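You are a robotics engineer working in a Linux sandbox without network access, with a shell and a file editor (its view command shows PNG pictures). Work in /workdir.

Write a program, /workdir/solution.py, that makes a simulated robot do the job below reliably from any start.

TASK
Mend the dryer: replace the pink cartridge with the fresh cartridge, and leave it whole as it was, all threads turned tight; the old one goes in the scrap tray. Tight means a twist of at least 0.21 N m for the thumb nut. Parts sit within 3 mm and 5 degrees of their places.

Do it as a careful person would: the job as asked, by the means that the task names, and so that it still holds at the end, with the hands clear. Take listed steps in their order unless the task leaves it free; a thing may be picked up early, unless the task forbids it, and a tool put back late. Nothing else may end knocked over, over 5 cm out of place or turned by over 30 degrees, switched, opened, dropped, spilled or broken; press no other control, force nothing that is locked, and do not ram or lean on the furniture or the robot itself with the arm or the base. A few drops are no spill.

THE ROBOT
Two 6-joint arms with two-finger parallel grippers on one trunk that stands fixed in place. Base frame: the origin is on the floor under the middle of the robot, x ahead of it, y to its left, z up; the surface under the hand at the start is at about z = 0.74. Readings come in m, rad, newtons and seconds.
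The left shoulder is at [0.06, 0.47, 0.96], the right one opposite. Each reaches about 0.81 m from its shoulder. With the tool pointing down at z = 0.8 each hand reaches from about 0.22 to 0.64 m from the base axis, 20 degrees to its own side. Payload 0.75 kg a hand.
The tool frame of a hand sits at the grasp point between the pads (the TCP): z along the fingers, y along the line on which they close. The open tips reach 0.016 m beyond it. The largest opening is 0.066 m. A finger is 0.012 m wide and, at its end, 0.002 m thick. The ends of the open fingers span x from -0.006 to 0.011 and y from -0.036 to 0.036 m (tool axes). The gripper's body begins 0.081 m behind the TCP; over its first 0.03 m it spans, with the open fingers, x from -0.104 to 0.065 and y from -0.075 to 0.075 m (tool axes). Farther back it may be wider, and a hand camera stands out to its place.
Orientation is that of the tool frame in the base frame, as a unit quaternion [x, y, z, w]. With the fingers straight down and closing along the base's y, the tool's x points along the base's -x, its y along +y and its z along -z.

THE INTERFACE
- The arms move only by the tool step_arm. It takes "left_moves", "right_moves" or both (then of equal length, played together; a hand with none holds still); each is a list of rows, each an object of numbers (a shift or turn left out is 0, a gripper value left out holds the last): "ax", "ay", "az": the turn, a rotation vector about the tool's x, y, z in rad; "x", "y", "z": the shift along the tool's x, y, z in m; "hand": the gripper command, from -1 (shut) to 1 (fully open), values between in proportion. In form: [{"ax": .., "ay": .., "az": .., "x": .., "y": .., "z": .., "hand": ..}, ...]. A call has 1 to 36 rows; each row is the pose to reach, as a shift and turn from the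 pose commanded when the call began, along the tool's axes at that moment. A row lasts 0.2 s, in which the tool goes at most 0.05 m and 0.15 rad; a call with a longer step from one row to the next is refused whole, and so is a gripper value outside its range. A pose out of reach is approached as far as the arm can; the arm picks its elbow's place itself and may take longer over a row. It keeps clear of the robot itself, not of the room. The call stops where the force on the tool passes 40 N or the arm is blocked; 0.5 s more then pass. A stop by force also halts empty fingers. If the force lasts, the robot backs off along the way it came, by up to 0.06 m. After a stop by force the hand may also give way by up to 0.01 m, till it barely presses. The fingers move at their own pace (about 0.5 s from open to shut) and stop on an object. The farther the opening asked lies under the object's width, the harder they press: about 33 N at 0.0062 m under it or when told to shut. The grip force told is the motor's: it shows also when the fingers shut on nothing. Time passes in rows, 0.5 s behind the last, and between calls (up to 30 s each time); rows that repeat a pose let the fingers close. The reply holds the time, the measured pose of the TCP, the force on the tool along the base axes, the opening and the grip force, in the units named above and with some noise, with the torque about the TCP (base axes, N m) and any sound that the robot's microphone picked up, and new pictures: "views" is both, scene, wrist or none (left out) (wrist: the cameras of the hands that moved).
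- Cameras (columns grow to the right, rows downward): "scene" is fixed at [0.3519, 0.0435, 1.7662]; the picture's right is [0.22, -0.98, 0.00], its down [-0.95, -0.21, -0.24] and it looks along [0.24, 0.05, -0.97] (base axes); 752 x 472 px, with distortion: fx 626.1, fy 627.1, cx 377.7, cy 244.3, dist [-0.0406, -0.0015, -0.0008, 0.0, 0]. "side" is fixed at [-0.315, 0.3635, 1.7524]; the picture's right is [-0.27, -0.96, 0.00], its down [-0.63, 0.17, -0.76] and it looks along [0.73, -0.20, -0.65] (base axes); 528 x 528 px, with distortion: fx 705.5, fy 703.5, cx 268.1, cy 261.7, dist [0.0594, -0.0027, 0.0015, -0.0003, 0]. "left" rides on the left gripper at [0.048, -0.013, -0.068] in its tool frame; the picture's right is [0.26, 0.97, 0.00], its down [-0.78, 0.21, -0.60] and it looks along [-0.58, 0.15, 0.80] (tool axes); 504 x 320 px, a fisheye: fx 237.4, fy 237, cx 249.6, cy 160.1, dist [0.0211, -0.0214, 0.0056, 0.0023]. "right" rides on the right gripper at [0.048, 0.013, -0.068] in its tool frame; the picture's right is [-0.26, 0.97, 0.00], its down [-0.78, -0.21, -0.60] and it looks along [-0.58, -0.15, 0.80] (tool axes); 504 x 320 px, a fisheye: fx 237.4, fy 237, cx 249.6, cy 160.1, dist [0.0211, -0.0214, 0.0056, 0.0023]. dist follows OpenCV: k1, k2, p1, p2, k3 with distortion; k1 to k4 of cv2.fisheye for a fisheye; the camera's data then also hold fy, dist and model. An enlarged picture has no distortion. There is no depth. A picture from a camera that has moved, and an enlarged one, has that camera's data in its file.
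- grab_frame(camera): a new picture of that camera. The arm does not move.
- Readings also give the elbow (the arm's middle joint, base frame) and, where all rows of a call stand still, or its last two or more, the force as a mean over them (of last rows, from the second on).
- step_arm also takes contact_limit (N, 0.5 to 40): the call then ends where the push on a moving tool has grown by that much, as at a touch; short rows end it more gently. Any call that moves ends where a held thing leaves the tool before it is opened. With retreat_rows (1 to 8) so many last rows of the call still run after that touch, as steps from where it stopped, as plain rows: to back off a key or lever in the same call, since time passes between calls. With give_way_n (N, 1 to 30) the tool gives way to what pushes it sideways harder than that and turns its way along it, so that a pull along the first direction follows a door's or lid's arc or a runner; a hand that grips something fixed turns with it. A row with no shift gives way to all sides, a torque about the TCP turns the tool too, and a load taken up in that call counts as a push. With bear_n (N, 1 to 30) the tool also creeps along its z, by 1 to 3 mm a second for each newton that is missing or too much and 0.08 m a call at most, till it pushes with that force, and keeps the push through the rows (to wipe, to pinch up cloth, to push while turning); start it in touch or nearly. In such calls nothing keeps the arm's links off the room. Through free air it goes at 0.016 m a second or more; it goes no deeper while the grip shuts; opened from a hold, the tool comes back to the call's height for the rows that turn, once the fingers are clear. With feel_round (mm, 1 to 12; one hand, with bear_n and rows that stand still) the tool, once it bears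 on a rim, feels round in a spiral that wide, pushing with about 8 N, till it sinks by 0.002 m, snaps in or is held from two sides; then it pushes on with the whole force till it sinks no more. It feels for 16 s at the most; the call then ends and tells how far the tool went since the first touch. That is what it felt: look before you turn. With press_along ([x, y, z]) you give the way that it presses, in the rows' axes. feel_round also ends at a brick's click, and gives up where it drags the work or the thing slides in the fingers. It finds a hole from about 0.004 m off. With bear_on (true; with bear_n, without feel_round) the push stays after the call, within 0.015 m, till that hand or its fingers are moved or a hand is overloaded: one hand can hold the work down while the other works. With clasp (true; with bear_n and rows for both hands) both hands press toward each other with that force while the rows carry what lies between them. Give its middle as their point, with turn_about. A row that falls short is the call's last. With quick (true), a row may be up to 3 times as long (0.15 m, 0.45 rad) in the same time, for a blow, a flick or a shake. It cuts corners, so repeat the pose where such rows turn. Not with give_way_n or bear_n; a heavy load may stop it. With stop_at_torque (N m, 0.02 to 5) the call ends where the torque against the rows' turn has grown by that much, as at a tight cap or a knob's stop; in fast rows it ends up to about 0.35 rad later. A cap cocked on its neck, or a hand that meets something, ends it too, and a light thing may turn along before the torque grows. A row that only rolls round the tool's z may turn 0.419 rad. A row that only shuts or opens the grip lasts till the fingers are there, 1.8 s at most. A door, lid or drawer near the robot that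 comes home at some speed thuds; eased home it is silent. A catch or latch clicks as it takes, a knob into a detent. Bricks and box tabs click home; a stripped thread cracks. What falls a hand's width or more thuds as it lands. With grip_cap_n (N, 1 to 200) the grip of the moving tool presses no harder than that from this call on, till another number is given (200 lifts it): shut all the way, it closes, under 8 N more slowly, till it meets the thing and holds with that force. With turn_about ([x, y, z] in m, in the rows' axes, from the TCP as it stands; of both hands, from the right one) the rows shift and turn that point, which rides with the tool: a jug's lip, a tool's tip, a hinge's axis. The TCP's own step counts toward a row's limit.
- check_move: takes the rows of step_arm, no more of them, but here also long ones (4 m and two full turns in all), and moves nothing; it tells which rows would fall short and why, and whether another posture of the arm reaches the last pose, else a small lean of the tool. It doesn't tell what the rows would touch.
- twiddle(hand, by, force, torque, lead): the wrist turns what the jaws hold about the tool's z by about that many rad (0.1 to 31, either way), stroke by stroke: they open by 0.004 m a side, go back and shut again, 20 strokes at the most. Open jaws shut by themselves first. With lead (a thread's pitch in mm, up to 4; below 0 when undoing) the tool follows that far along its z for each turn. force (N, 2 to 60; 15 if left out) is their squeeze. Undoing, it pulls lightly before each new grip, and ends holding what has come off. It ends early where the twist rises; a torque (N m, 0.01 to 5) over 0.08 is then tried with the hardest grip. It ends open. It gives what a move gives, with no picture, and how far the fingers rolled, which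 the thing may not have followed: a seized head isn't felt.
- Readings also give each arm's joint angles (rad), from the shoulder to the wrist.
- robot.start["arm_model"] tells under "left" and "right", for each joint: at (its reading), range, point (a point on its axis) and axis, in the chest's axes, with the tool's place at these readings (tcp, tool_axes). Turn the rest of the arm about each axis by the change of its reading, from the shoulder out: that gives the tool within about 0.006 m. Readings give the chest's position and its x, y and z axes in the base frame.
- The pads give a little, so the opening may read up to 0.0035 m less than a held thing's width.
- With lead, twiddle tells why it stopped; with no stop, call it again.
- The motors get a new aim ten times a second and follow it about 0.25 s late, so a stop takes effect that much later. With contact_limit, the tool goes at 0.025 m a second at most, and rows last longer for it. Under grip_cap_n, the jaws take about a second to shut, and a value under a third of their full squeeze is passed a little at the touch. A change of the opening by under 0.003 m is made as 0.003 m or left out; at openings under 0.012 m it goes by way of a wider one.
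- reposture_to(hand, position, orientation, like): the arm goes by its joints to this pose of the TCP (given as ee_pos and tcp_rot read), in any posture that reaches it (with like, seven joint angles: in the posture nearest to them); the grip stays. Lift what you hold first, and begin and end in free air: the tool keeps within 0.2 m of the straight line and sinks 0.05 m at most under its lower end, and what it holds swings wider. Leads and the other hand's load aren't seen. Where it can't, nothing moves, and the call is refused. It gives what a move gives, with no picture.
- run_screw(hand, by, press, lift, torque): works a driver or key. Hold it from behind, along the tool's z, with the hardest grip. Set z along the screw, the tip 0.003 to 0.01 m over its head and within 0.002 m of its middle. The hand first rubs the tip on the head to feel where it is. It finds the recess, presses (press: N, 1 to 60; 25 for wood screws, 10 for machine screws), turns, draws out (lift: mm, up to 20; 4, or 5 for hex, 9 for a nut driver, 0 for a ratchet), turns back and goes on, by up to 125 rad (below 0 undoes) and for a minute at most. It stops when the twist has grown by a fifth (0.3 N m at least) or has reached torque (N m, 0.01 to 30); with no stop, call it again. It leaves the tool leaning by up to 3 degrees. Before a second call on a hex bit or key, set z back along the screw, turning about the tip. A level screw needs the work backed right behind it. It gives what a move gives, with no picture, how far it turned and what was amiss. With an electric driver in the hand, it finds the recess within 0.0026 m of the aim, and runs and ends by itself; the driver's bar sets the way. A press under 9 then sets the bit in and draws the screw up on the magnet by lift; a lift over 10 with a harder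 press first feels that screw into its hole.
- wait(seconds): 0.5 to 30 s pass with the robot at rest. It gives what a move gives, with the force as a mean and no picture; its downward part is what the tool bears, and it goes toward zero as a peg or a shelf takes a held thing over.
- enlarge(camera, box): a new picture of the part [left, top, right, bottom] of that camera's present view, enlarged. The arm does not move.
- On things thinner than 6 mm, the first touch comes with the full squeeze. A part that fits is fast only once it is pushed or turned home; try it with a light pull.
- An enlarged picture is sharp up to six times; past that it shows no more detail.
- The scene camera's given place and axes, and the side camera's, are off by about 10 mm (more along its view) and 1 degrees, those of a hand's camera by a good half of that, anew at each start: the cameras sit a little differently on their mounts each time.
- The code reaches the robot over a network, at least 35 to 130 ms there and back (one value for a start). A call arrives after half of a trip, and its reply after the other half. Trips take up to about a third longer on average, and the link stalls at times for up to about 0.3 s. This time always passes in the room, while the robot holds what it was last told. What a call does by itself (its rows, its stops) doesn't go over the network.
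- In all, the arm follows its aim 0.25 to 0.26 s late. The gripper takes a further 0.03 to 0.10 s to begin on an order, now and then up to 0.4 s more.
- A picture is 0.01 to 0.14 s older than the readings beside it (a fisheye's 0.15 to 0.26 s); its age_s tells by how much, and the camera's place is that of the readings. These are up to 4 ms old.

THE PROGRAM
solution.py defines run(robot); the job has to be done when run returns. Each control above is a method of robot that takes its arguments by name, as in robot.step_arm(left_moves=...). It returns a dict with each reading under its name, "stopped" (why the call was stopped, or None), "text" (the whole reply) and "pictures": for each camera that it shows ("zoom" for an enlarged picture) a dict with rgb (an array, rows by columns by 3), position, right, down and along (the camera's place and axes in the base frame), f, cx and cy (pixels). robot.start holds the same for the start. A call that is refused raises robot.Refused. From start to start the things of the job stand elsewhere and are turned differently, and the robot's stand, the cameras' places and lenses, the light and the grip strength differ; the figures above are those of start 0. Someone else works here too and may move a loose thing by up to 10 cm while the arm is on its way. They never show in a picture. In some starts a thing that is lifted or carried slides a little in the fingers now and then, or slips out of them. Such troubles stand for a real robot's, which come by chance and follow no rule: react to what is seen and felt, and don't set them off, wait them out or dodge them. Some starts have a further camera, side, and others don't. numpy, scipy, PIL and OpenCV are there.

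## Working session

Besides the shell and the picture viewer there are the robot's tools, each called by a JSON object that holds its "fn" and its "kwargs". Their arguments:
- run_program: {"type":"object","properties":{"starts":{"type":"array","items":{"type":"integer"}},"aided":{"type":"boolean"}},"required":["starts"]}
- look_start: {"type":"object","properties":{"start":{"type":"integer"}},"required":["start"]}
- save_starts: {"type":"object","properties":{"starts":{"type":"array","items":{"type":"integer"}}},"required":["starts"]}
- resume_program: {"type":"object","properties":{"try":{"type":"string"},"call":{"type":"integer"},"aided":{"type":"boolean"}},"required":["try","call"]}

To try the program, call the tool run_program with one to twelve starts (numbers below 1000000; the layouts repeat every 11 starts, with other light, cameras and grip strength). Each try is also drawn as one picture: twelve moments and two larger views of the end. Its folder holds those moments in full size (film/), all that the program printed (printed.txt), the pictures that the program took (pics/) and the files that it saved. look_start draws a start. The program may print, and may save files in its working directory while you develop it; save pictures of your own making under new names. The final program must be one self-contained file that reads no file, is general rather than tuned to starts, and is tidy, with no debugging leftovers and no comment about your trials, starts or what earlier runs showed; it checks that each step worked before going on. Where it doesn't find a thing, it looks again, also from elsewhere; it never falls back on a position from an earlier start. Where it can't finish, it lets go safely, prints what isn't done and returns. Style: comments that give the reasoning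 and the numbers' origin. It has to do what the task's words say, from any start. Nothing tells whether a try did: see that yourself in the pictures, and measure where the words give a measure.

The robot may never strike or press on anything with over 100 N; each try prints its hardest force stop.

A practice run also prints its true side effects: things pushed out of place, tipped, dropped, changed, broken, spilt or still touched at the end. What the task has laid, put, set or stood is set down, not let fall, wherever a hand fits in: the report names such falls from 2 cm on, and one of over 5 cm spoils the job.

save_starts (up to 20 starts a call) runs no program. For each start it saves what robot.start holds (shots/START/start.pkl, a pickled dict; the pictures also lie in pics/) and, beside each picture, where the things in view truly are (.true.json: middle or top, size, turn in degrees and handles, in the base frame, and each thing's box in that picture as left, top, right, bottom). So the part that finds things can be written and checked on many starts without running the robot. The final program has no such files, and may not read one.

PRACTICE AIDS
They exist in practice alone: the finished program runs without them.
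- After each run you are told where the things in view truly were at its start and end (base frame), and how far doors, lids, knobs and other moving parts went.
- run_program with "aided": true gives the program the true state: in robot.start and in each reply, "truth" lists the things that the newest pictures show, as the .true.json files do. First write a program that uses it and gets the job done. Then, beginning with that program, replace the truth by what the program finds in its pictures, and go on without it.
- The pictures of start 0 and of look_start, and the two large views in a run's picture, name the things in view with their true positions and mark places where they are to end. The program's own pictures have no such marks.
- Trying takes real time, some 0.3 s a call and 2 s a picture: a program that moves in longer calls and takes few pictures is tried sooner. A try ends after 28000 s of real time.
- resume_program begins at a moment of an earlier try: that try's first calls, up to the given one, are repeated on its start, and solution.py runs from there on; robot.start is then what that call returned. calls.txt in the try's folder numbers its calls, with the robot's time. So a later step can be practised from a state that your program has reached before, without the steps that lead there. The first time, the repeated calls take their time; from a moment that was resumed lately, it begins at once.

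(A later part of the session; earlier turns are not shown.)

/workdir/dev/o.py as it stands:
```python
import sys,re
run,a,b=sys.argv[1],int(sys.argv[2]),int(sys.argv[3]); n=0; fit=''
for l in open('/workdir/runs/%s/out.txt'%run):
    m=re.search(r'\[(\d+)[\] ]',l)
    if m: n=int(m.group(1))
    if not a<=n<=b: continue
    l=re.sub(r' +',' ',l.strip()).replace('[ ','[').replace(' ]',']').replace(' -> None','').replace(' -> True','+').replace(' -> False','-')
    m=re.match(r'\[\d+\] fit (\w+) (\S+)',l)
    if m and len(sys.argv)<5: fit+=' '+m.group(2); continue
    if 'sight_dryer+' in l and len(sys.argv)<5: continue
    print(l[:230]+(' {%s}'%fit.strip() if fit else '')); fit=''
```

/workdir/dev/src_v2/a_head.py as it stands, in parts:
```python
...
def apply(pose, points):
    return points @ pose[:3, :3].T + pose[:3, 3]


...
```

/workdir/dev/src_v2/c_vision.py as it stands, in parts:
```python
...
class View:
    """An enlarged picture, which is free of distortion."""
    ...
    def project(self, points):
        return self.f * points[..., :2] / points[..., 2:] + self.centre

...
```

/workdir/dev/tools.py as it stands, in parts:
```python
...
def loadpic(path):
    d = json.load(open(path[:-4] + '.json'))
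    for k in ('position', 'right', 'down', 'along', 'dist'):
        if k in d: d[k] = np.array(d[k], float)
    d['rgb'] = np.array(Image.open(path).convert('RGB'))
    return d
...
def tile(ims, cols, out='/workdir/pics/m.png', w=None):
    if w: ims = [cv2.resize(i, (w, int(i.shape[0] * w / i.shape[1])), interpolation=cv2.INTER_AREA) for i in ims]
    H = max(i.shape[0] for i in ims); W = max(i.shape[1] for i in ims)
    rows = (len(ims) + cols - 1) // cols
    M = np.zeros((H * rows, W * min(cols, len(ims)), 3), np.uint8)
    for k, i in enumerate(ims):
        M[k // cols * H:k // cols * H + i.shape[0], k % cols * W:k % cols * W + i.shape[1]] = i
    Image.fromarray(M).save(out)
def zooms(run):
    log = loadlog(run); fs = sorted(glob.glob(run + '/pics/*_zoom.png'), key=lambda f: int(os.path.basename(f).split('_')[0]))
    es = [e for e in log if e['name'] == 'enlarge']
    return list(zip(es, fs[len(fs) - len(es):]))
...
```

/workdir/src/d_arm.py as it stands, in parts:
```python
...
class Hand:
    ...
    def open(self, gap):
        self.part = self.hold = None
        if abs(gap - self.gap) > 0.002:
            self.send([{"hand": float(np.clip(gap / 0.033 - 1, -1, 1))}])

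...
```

View /workdir/runs/025_start9/film.png

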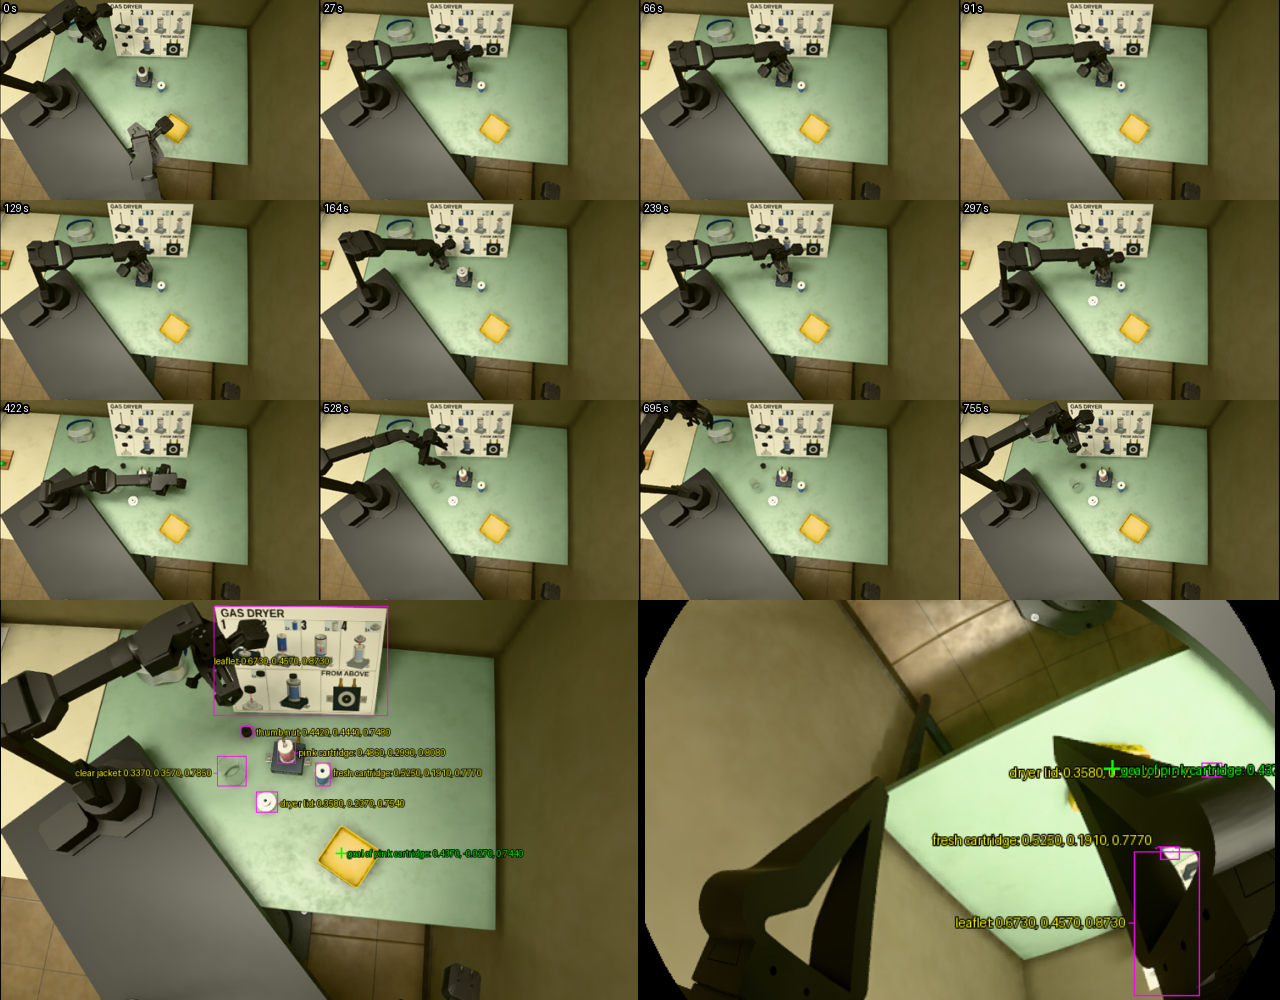

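```bash
cd /workdir && cat dev/lib.py dev/tools.py && ls runs/025_start9/pics | awk 'NR>36 && NR<90' | grep png | tr '\n' ' ' && sed -n 188,192p runs/025_start9/calls.txt && python3 - <<'EOF'
import json,glob
from PIL import Image
for f in sorted(glob.glob('/workdir/runs/025_start9/pics/*.png'))[:34]:
    j=json.load(open(f[:-3]+'json')); print(f[-12:], Image.open(f).size, round(j['f']), [round(x,2) for x in j['position']])
EOF
```

```text
import sys, glob, time
from tools import *
for f in sorted(glob.glob('/workdir/src/[a-g]_*.py')): exec(compile(open(f).read(), f, 'exec'))
def draw(view, shape, pose, blockers=(), img=None, z=1.0, gamma=0.7):
    if img is None: img = cv2.resize((255*(view.rgb/255)**gamma).astype(np.uint8), None, fx=z, fy=z, interpolation=cv2.INTER_CUBIC)
    rim = outline(view, shape, pose, blockers)
    if not len(rim.points): return img
    px = view.project(apply(pose, rim.points)); o, m = edges_across(view, px, rim, 4)
    s = (m*np.exp(-.5*o**2)).max(1)
    for q, w in zip(px, s):
        cv2.circle(img, tuple(np.round(((q+.5)*z-.5)*8).astype(int)), 8, (0,255,0) if w>.3 else (255,0,0), -1, cv2.LINE_AA, 3)
    return img
import numpy as np, json, pickle, cv2, glob, os
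from PIL import Image
np.set_printoptions(precision=4, suppress=True, linewidth=170)
def loadpic(path):
    d = json.load(open(path[:-4] + '.json'))
    for k in ('position', 'right', 'down', 'along', 'dist'):
        if k in d: d[k] = np.array(d[k], float)
    d['rgb'] = np.array(Image.open(path).convert('RGB'))
    return d
def loadlog(run): return pickle.load(open(run + '/log.pkl', 'rb'))
def back(p, uv, z):
    d = p['along'] + p['right'] * (uv[0] - p['cx']) / p['f'] + p['down'] * (uv[1] - p['cy']) / p['f']
    return p['position'] + d * (z - p['position'][2]) / d[2]
def tile(ims, cols, out='/workdir/pics/m.png', w=None):
    if w: ims = [cv2.resize(i, (w, int(i.shape[0] * w / i.shape[1])), interpolation=cv2.INTER_AREA) for i in ims]
    H = max(i.shape[0] for i in ims); W = max(i.shape[1] for i in ims)
    rows = (len(ims) + cols - 1) // cols
    M = np.zeros((H * rows, W * min(cols, len(ims)), 3), np.uint8)
    for k, i in enumerate(ims):
        M[k // cols * H:k // cols * H + i.shape[0], k % cols * W:k % cols * W + i.shape[1]] = i
    Image.fromarray(M).save(out)
def zooms(run):
    log = loadlog(run); fs = sorted(glob.glob(run + '/pics/*_zoom.png'), key=lambda f: int(os.path.basename(f).split('_')[0]))
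    es = [e for e in log if e['name'] == 'enlarge']
    return list(zip(es, fs[len(fs) - len(es):]))
def plot(x, y, c=None, size=(310, 280), ylim=None, xlim=None, title='', line=False):
    x, y = np.asarray(x, float), np.asarray(y, float); W, H = size; im = np.full((H, W, 3), 255, np.uint8)
    xl = xlim or (x.min(), x.max() + 1e-9); yl = ylim or (y.min(), y.max() + 1e-9)
    px = lambda v: 38 + (v - xl[0]) / (xl[1] - xl[0]) * (W - 46); py = lambda v: H - 18 - (v - yl[0]) / (yl[1] - yl[0]) * (H - 34)
    def ticks(a, b):
        s = 10 ** np.floor(np.log10((b - a) / 3)); s *= [k for k in (1, 2, 5, 10) if (b - a) / (s * k) < 8][0]; return np.arange(np.ceil(a / s), np.floor(b / s) + 1) * s
    for t in ticks(*xl): cv2.line(im, (int(px(t)), 14), (int(px(t)), H - 18), (220,) * 3); cv2.putText(im, '%g' % round(t, 4), (int(px(t)) - 10, H - 4), 0, .35, (0, 0, 0))
    for t in ticks(*yl): cv2.line(im, (38, int(py(t))), (W - 8, int(py(t))), (220,) * 3); cv2.putText(im, '%g' % round(t, 4), (1, int(py(t)) + 4), 0, .35, (0, 0, 0))
    for k, (a, b) in enumerate(zip(px(x), py(y))):
        col = (0, 0, 0) if c is None else tuple(int(v) for v in c[k]); cv2.circle(im, (int(a), int(b)), 2, col, -1)
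        if line and k: cv2.line(im, (int(px(x[k - 1])), int(py(y[k - 1]))), (int(a), int(b)), col)
    cv2.putText(im, title, (40, 11), 0, .4, (0, 0, 0)); return im
153_zoom.png 154_zoom.png 156_zoom.png 157_zoom.png 158_zoom.png 160_zoom.png 164_zoom.png 172_zoom.png 178_zoom.png 181_zoom.png 198_zoom.png 203_zoom.png 209_zoom.png 215_zoom.png 218_zoom.png 224_zoom.png 225_zoom.png 226_zoom.png 227_zoom.png 228_zoom.png 229_zoom.png 230_zoom.png 231_zoom.png 232_zoom.png 233_zoom.png 237_zoom.png 188 316.8 s step_arm
189 316.9 s enlarge
190 318.2 s enlarge
191 318.5 s enlarge
192 319.8 s enlarge
000_left.png (504, 320) 237 [0.34, 0.43, 1.14]
00_right.png (504, 320) 237 [0.24, -0.0, 1.11]
00_scene.png (752, 472) 444 [0.32, -0.08, 1.77]
000_side.png (528, 528) 467 [-0.26, 0.3, 1.46]
004_zoom.png (752, 472) 424 [0.32, -0.08, 1.77]
006_zoom.png (504, 504) 303 [0.29, 0.58, 1.14]
010_zoom.png (504, 504) 340 [0.41, 0.3, 1.02]
015_zoom.png (504, 504) 382 [0.44, 0.3, 0.99]
023_zoom.png (504, 504) 382 [0.44, 0.3, 0.96]
104_zoom.png (504, 504) 382 [0.53, 0.27, 0.98]
110_zoom.png (504, 504) 382 [0.39, 0.43, 0.84]
127_zoom.png (504, 504) 382 [0.39, 0.43, 0.86]
132_zoom.png (504, 504) 382 [0.44, 0.3, 0.98]
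138_zoom.png (504, 504) 382 [0.44, 0.3, 0.95]
149_zoom.png (752, 472) 424 [0.32, -0.08, 1.77]
150_zoom.png (752, 472) 2577 [0.32, -0.08, 1.77]
151_zoom.png (752, 472) 2898 [0.32, -0.08, 1.77]
152_zoom.png (752, 472) 2929 [0.32, -0.08, 1.77]
153_zoom.png (752, 472) 3500 [0.32, -0.08, 1.77]
154_zoom.png (752, 472) 3480 [0.32, -0.08, 1.77]
156_zoom.png (752, 472) 3642 [0.32, -0.08, 1.77]
157_zoom.png (752, 472) 3582 [0.32, -0.08, 1.77]
158_zoom.png (752, 472) 2707 [0.32, -0.08, 1.77]
160_zoom.png (752, 472) 3577 [0.32, -0.08, 1.77]
164_zoom.png (504, 504) 382 [0.44, 0.31, 0.98]
172_zoom.png (504, 504) 382 [0.44, 0.3, 0.95]
178_zoom.png (504, 504) 382 [0.44, 0.3, 1.0]
181_zoom.png (504, 504) 382 [0.32, 0.27, 0.86]
198_zoom.png (504, 504) 382 [0.32, 0.27, 0.87]
203_zoom.png (504, 504) 382 [0.44, 0.3, 0.96]
209_zoom.png (504, 504) 382 [0.44, 0.3, 0.91]
215_zoom.png (504, 504) 382 [0.44, 0.3, 1.05]
218_zoom.png (504, 504) 382 [0.44, 0.3, 1.05]
224_zoom.png (752, 472) 424 [0.32, -0.08, 1.77]
```

```bash
cd /workdir/dev && cat > t41.py <<'EOF'
from lib import *
r='/workdir/runs/025_start9'; Z={e['n']:f for e,f in zooms(r)}
a=loadpic(r+'/pics/004_zoom.png'); b=loadpic(Z[189]); print(Z[189], Z[201] if 201 in Z else [k for k in Z if 195<k<204])
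A,B=[np.log(p['rgb'].astype(np.float32)+8) for p in (a,b)]
d=B-A; g=cv2.GaussianBlur(d,(0,0),.8)-cv2.GaussianBlur(d,(0,0),5)
v=View(b); c=v.project(apply(inv(v.pose),np.array([.42,.33,.74]))).astype(int); sl=np.s_[max(0,c[1]-100):c[1]+100,max(0,c[0]-110):c[0]+110]
ims=[cv2.resize(x[sl],None,fx=2,fy=2,interpolation=cv2.INTER_CUBIC) for x in (b['rgb'],(128+d*400).clip(0,255).astype(np.uint8),(128+g*1500).clip(0,255).astype(np.uint8))]
h=loadpic(Z[201])['rgb']
tile(ims+[cv2.resize(h,(400,400))],2)
EOF
python3 t41.py
```

```text
/workdir/runs/025_start9/pics/224_zoom.png /workdir/runs/025_start9/pics/237_zoom.png
```

View /workdir/pics/m.png

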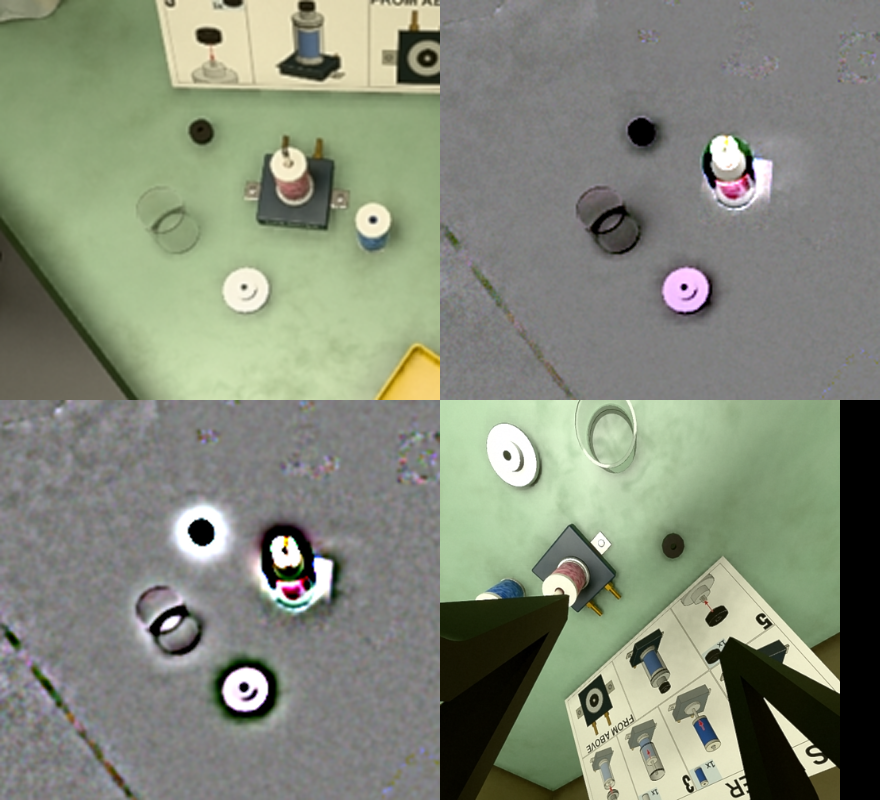

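```bash
cd /workdir && ls runs/025_start10; for r in 025_start10 021_start4; do n=$(grep -n "Trying again" runs/$r/out.txt | head -1 | cut -d: -f1); sed -n "$((n-5)),$((n+20))p" runs/$r/out.txt | grep -v "fit \|get_clear" | cut -c1-140; grep "sight_part.* lid " runs/$r/out.txt | cut -c1-80; echo; done
```

```text
calls.txt
dbg
film
film.png
fits.pkl
log.pkl
out.txt
pics
printed.txt
solution.py
state_112.pkl
state_146.pkl
state_180.pkl
state_219.pkl
state_324.pkl
state_381.pkl
state_443.pkl
state_581.pkl
state_8.pkl
survey.pkl
[381 t489] pick lid left lean 0
    [385] sight_part -> None lid [-139.1   38.8    0.1] tilt 0.1 err [ 0.  -1.8 -0.8  1.1  0.5  0.1] 
Trying again: the lid is not where it was
[390 t506] search lid
      [394] spot lid -0.28 [532. 270. 813.] tilt 4
      [395] spot lid 0.53 [381. 211. 740.] tilt 1
    [395] search -> None table [380. 208. 754.] tilt 0  (5s)
    [395] plan -> Leg(0.04 left lean 0 rod[521.  260.4 848. ])  
[395 t514] pick lid left lean 0
    [399] sight_part -> None lid [-144.8  -52.7    0. ] tilt 0.1 err [ 0.5 -1.8 -1.1  1.1  1.3  0.1] 
    [406] sight_part -> None lid [-144.6  -52.6   -0.1] tilt 0.1 err [-0.1 -1.8 -0.7  1.1  0.6  0.1] 
    [410] sight_hold -> True pinch [ 3.5  0.1 12.1] tilt [-0.3  0.7] gap 26.6 
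    [413] sight_hold -> True pinch [ 3.5  0.1 12.1] tilt [-0.3  0.8] gap 26.6 
[413 t541] mount L
    [416] sight_hold -> True pinch [ 3.5  0.1 12.1] tilt [-0.2  0.7] gap 26.6 
    [116] sight_part -> None lid [ -0.3   0.  109. ] tilt 0.0 err [ 0.7 -1.4 -0.
    [120] sight_part -> None lid [ -0.2   0.1 108.3] tilt 0.0 err [ 0.4 -1.2 -0.
    [146] sight_part -> None lid [-139.2   38.9    0. ] tilt 0.0 err [ 0.  -1.8 
    [385] sight_part -> None lid [-139.1   38.8    0.1] tilt 0.1 err [ 0.  -1.8 
    [399] sight_part -> None lid [-144.8  -52.7    0. ] tilt 0.1 err [ 0.5 -1.8 
    [406] sight_part -> None lid [-144.6  -52.6   -0.1] tilt 0.1 err [-0.1 -1.8 
    [443] sight_part -> None lid [  0.1  -0.1 109.1] tilt 0.0 err [ 0.3 -1.8 -0.

[373 t508] bring lid rod
    [373] plan -> Leg(0.04 left lean 0 rod[486.3 296.8 848. ])  
[373 t508] pick lid left lean 0
Trying again: the lid is not where it was
[378 t520] search lid
      [382] spot lid -0.66 [488. 298. 855.] tilt 14
      [383] spot lid 0.56 [303. 233. 737.] tilt 1
    [383] search -> None table [304. 228. 754.] tilt 0  (5s)
    [383] plan -> Leg(0.14 left lean 0 rod[486.3 296.8 848. ])  
[383 t526] pick lid left lean 0
    [387] sight_part -> None lid [-187.1  -71.6    0. ] tilt 0.1 err [ 1.3 -0.7 -1.2  0.9  0.3 -2. ] 
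    [394] sight_part -> None lid [-187.1  -71.5   -0.1] tilt 0.1 err [ 1.2 -1.1 -0.8  1.2  0.3 -1.9] 
    [405] sight_hold -> True pinch [ 3.1  0.  13.3] tilt [0.2 0.1] gap 26.5 
[405 t560] mount L
    [408] sight_hold -> True pinch [ 3.2  0.  13.2] tilt [0.1 0.1] gap 26.5 
    [408] sight_dryer -> True err [-0.09 -0.78 -1.11  0.82  0.52 -1.81] 
    [408] sight_both -> [504.4 335.8 894.4] foot [ 18.1  39.  154.4] tilt [1.  0.9] 
    [113] sight_part -> None lid [ -0.2  -0.2 108.3] tilt 0.6 err [ 0.7 -0.6 -0.
    [121] sight_part -> None lid [ -0.3  -0.  108.3] tilt 0.2 err [ 0.5 -0.4 -0.
    [146] sight_part -> None lid [-124.3  -57.5    0. ] tilt 0.0 err [ 0.8 -1.  
    [387] sight_part -> None lid [-187.1  -71.6    0. ] tilt 0.1 err [ 1.3 -0.7 
    [394] sight_part -> None lid [-187.1  -71.5   -0.1] tilt 0.1 err [ 1.2 -1.1 
    [459] sight_part -> None lid [  0.3  -0.2 108.9] tilt 0.9 err [ 0.7 -0.6 -0.
```

```bash
cd /workdir && cat runs/025_start{3,7,8,10}/out.txt | grep "lower ->" | sed 's/ *\[\([0-9]*\)\] lower -> /\1 /; s/tilt.*dz/dz/; s/  */ /g' | grep -v "True" | cut -c1-170 | head -50; python3 dev/o.py 025_start10 400 600 | cut -c1-190
```

```text
100 False foot [154.1 -54.3 -0.8] dz 1.5 0.4 2.0 2.4 3.8 2.7 0.1 -0.0 -0.0 -0.0 lat 1.7 1.0 2.5 1.4 1.0 0.9 1.0 1.2 1.3 1.4 
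128 False foot [-85.8 106.1 -1.1] dz 4.9 4.2 1.0 0.2 0.5 0.3 lat 1.8 1.9 1.4 1.0 0.2 1.4 
160 False foot [ 93.6 -174.4 0.6] dz 3.5 4.1 2.8 1.9 -0.0 -0.0 -0.1 lat 0.7 0.6 1.0 0.1 0.9 1.0 1.0 
196 False foot [ -99.5 -304.5 3. ] dz 7.1 3.7 0.0 0.0 0.0 0.0 lat 2.7 4.6 0.4 1.8 2.1 2.4 
251 False foot [ 3.3 -0.9 30.9] dz 1.5 1.9 1.9 1.5 2.5 2.1 2.0 0.1 0.2 -0.0 -0.0 lat 1.8 1.6 1.7 2.0 2.2 1.9 2.0 2.1 2.4 3.2 3.4 
313 False foot [ 2.2 -0.3 23.4] dz 2.7 2.5 1.5 1.8 2.3 1.5 0.0 0.0 0.4 lat 1.5 0.3 0.4 1.6 0.6 0.4 0.2 1.0 1.7 
358 False foot [ 0.8 -0. 107.5] dz 3.7 4.0 3.5 1.7 0.3 0.1 0.1 lat 0.8 0.5 0.3 0.4 0.4 0.1 0.1 
405 False foot [ -0.1 0.3 141.9] dz 0.2 2.6 0.4 1.3 1.1 2.6 2.9 0.1 -0.0 0.1 -0.0 lat 0.3 0.2 0.4 0.7 0.5 1.0 0.2 0.6 0.4 0.4 0.4 
429 False foot [ -0. -0.2 140.9] dz 0.1 0.1 0.0 0.1 lat 0.0 0.1 0.3 0.3 
103 False foot [-53.4 139.5 0.2] dz 2.6 2.7 2.1 1.7 1.3 -0.1 0.1 0.1 lat 0.6 0.3 0.9 1.0 1.2 1.1 1.8 2.1 
138 False foot [-174.2 78.2 0.2] dz 2.7 3.4 3.1 0.2 0.7 0.4 0.5 lat 1.3 1.8 1.6 0.3 0.5 1.2 1.5 
174 False foot [-192.9 -64. 0.4] dz 2.6 2.4 1.8 2.9 1.1 0.3 0.1 0.1 lat 1.1 0.2 1.4 3.0 1.5 1.8 3.1 3.6 
212 False foot [-100.5 -308.2 5.3] dz 2.5 3.7 2.3 2.2 0.2 0.4 0.1 -0.0 lat 1.2 0.2 0.4 0.5 0.2 1.6 3.2 1.9 
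272 False foot [ 3.3 2.2 30.8] dz 2.3 1.4 3.8 3.0 2.3 0.4 0.4 0.1 -0.0 lat 2.5 2.6 2.7 2.7 2.9 3.0 3.1 3.4 3.6 
336 False foot [ 2. -0.5 23.6] dz 3.5 3.8 3.0 0.9 0.1 0.7 -0.0 lat 0.5 0.6 1.2 1.1 0.6 0.4 1.6 
389 False foot [ 0.3 -0. 108.1] dz 1.5 2.3 1.8 1.9 2.8 2.8 0.3 0.2 0.0 0.0 lat 0.3 0.2 0.3 0.3 0.2 0.4 0.3 0.1 0.1 0.2 
433 False foot [ 1.4 0.5 143.2] dz 2.0 1.0 2.3 2.6 0.8 0.1 -0.0 -0.0 lat 0.9 0.9 1.3 0.4 1.2 1.3 1.4 1.4 
455 False foot [ 0.6 0.5 141.3] dz 0.1 0.1 0.0 0.1 lat 0.0 0.3 0.4 0.4 
466 False foot [ 0.7 -0.1 141.1] dz 0.1 0.0 0.0 0.1 lat 0.0 0.1 0.2 0.3 
106 False foot [-138. 53.9 -0.6] dz 2.8 1.6 2.7 2.3 2.7 0.2 -0.0 0.3 -0.1 lat 0.8 1.9 0.8 0.3 0.4 2.2 2.1 2.2 2.3 
136 False foot [-158.7 195. 1.4] dz 2.7 2.8 2.4 1.6 0.3 0.2 0.1 0.0 lat 1.6 1.8 1.2 1.1 0.8 1.1 1.4 1.6 
174 False foot [-115.6 337.5 0.5] dz 2.6 1.7 2.7 2.9 0.3 0.2 0.0 0.1 lat 2.0 2.6 2.6 1.3 2.1 4.2 4.9 5.1 
221 False foot [-119.5 -207.8 2.5] dz 2.3 2.0 0.3 2.0 2.4 2.3 0.2 0.0 0.1 0.0 lat 3.1 1.2 0.9 2.5 0.6 0.4 0.5 0.3 1.2 1.7 
286 False foot [ 0.3 -0.1 30.7] dz 3.4 4.0 3.2 2.8 1.1 0.1 0.0 -0.0 lat 0.2 1.0 0.9 1.1 0.8 0.2 0.1 0.4 
349 False foot [ 2.3 -0.2 23.7] dz 2.8 2.2 2.0 0.4 1.2 2.8 0.3 0.2 0.0 0.0 lat 2.4 1.5 0.7 0.9 1.7 1.3 1.1 1.5 2.1 2.4 
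401 False foot [ 0.8 -0.4 107.6] dz 4.1 3.0 0.8 3.7 0.6 1.0 0.1 0.1 lat 0.4 0.5 0.7 0.6 0.2 0.7 0.6 0.8 
445 False foot [ 0.7 0.1 142.7] dz 1.9 1.1 2.6 2.0 1.3 0.1 0.1 -0.0 lat 1.4 1.6 1.8 0.9 0.3 0.4 0.5 0.6 
465 False foot [ 0.4 0.1 142.8] dz 0.1 -0.0 0.1 -0.0 lat 0.0 0.1 0.2 0.5 
478 False foot [ 0.3 -0.1 142.2] dz -0.0 0.1 -0.0 0.1 lat 0.0 0.1 0.1 0.2 
491 False foot [ 0.2 -0.1 140.9] dz 0.0 0.1 0.0 0.1 lat 0.0 0.2 0.2 0.4 
107 False foot [-57.4 139.1 -2. ] dz 5.9 4.4 0.2 0.2 0.1 -0.0 lat 1.6 1.3 0.4 1.8 3.5 3.6 
141 False foot [-139.1 38.8 0.4] dz 3.0 2.7 2.6 2.1 0.5 0.1 0.0 0.2 lat 1.4 1.3 1.0 0.6 1.5 1.6 1.8 1.9 
175 False foot [-158.1 219.1 0.2] dz 2.3 3.2 3.0 1.3 0.3 0.4 0.8 0.2 lat 2.0 1.7 1.2 1.0 0.8 2.2 2.4 2.6 
214 False foot [-137.3 -222.9 4.1] dz 6.3 -0.2 0.1 0.0 0.0 lat 3.1 1.6 1.1 1.4 1.7 
251 False foot [ 1.8 -122.3 1.7] dz 2.8 2.3 3.1 3.0 -0.1 0.2 -0.0 -0.1 lat 1.1 1.3 1.0 0.8 2.0 1.6 3.1 3.4 
316 False foot [ 2.8 -1.2 31.1] dz 2.2 2.0 2.3 3.0 1.8 1.4 1.4 0.2 0.2 -0.1 lat 1.9 1.8 1.7 2.1 2.0 2.5 2.6 2.6 2.7 2.9 
373 False foot [ 2.5 -1.1 23.6] dz 4.3 3.9 2.2 2.1 0.3 0.0 0.0 0.0 lat 0.7 1.1 1.6 1.2 0.7 1.3 2.5 2.5 
435 False foot [ 1.2 -0.7 107.6] dz 4.0 2.8 4.4 0.6 0.2 0.3 0.2 lat 0.5 0.5 0.4 0.1 0.7 0.9 1.2 
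484 False foot [ 1. -0.9 143. ] dz 0.5 2.6 1.1 1.9 1.5 0.8 1.0 -0.0 -0.0 lat 0.7 1.5 0.2 0.2 0.3 0.9 1.1 1.2 1.2 
508 False foot [ 0.3 -0.2 140.9] dz -0.0 0.1 0.1 0.1 lat 0.0 0.0 0.2 0.5 
519 False foot [ 0.4 0.2 140.7] dz 0.1 0.0 0.1 0.1 lat 0.0 0.1 0.3 0.4 
[406] sight_part lid [-144.6 -52.6 -0.1] tilt 0.1 err [-0.1 -1.8 -0.7 1.1 0.6 0.1] {0.37}
[410] sight_hold+ pinch [3.5 0.1 12.1] tilt [-0.3 0.7] gap 26.6 {0.43}
[413] sight_hold+ pinch [3.5 0.1 12.1] tilt [-0.3 0.8] gap 26.6 {0.45}
[413 t541] mount L
[416] sight_hold+ pinch [3.5 0.1 12.1] tilt [-0.2 0.7] gap 26.6 {0.47}
[416] sight_both -> [546.9 298.1 893.9] foot [25.8 37.7 153.9] tilt [0.4 0.4] {0.54}
[420] sight_hold+ pinch [3.5 0.1 12.1] tilt [-0.2 0.7] gap 26.6 {0.46}
[420] sight_both -> [520.9 260.1 891.6] foot [-0.1 -0.2 151.6] tilt [0.2 -0.1] {0.62}
[420] line_up -> [524.1 258.7 924.1] foot [-0.1 -0.2 151.6] tilt [0.2 -0.1]
[426] lower+ foot [-0.6 0.3 135.8] tilt [-0.5 0.2] dz 1.9 1.5 2.3 2.6 4.2 3.2 lat 0.2 0.3 0.6 0.1 0.3 0.5
[428] lower+ foot [0.3 -0.3 120.2] tilt [-1.1 0.4] dz 8.0 7.6 lat 0.7 0.4
[435] lower- foot [1.2 -0.7 107.6] tilt [-1.8 0.8] dz 4.0 2.8 4.4 0.6 0.2 0.3 0.2 lat 0.5 0.5 0.4 0.1 0.7 0.9 1.2
[437] sight_hold+ pinch [3.6 0.1 11.9] tilt [-2.3 1.] gap 26.6 {0.46}
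[443] sight_part lid [0.1 -0.1 109.1] tilt 0.0 err [0.3 -1.8 -0.9 1. 0.9 0.2] {0.60 0.42}
[443] secure+
[443 t574] bring nut rod
[443] plan -> Leg(0.04 left lean 0 rod[521. 260.4 875.5])
[443 t574] pick nut left lean 0
[447] sight_part nut [-57.4 139. -0.] tilt 0.0 err [-0.4 -2. 0.8 1.2 0.7 0.2] {0.62}
[453] sight_part nut [-57.4 139. -0.] tilt 0.0 err [-0.2 -1.7 0.7 1.2 0.7 0.2] {0.61}
[463] sight_hold+ pinch [-0.4 0.2 12.3] tilt [2.3 -0.7] gap 30.5 {0.54}
[463 t596] mount L
[466] sight_hold+ pinch [-0.5 0.2 12.6] tilt [2.4 -0.8] gap 30.5 {0.47}
[466] sight_both -> [544.5 301.5 897.1] foot [23.5 41.1 157.1] tilt [-0.2 -0.6] {0.51}
[472] sight_hold+ pinch [-0.4 0.2 12.5] tilt [2.3 -0.9] gap 30.5 {0.53}
[472] sight_both -> [522.1 259.7 892.1] foot [1.1 -0.7 152.1] tilt [-0. 0.1] {0.54}
[475] sight_hold+ pinch [-0.4 0.2 12.6] tilt [2.3 -0.8] gap 30.5 {0.53}
[475] sight_both -> [521.7 260. 892.4] foot [0.7 -0.3 152.4] tilt [0.1 0.1] {0.55}
[475] line_up -> [521. 260.5 910.6] foot [0.7 -0.3 152.4] tilt [0.1 0.1]
[484] lower- foot [1. -0.9 143.] tilt [-1.6 0.8] dz 0.5 2.6 1.1 1.9 1.5 0.8 1.0 -0.0 -0.0 lat 0.7 1.5 0.2 0.2 0.3 0.9 1.1 1.2 1.2
[486] sight_hold+ pinch [0.2 0.2 12.3] tilt [5. -1.1] gap 30.2 {0.47}
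[486] sight_both -> [522.1 259.6 883.7] foot [1.1 -0.7 143.7] tilt [0.6 -1.] {0.57}
[494] sight_part nut [0.2 -0.3 141.1] tilt 0.0 err [0.2 -1.7 -1. 1.1 0.9 0.3] {0.61 0.60}
[494 t640] tighten L
[498] sight_part nut [0. -0.2 141.2] tilt 0.1 err [1. -2.1 -0.7 0.6 0.8 0.1] {0.49 0.61}
[508] lower- foot [0.3 -0.2 140.9] tilt [-0.3 0.4] dz -0.0 0.1 0.1 0.1 lat 0.0 0.0 0.2 0.5
[514] sight_part nut [0.4 -0.4 141.] tilt 0.2 err [1.3 -1.7 -0.3 0.7 0.9 0.1] {0.50 0.59}
[519] lower- foot [0.4 0.2 140.7] tilt [-0.7 0.3] dz 0.1 0.0 0.1 0.1 lat 0.0 0.1 0.3 0.4
[525] sight_part nut [0.5 -0.3 140.2] tilt 0.2 err [1.3 -1.9 -0.1 0.6 0.9 0.1] {0.50 0.58}
[536] sight_part nut [0.6 -0.3 139.1] tilt 0.2 err [1.2 -1.7 -0. 0.7 0.9 0.1] {0.50 0.61}
[543] sight_part nut [0.5 -0.2 137.9] tilt 0.1 err [1.1 -1.8 0. 0.6 0.9 0.1] {0.49 0.60}
[552] sight_part nut [0.5 -0.3 137.] tilt 0.1 err [1.1 -1.6 -0.2 0.6 0.9 0.1] {0.50 0.60}
[559] sight_part nut [0.4 -0.2 135.7] tilt 0.1 err [1.1 -1.5 -0.1 0.5 0.9 0.2] {0.50 0.63}
[561] STOP stopped in row 4 (left hand): the torque grew by the amount asked; the commanded pose is now the measured one
[566] sight_part nut [0.4 -0. 135.5] tilt 0.1 err [1.2 -1.7 -0.2 0.5 0.9 0.1] {0.49 0.64}
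[574] sight_part nut [0.5 -0.2 135.5] tilt 0.1 err [1.3 -1.7 -0.1 0.6 0.9 0.1] {0.50 0.65}
[581] tighten+ 0.375 (6s)
[581] secure+ (7s)
[581 t775] bring pink tray
[581 t775] search pink
[585] spot pink cartridge 0.64 [389. 44. 771.] tilt 1
[585] search tray [388. 44. 778.] tilt 0
cpu 90
```

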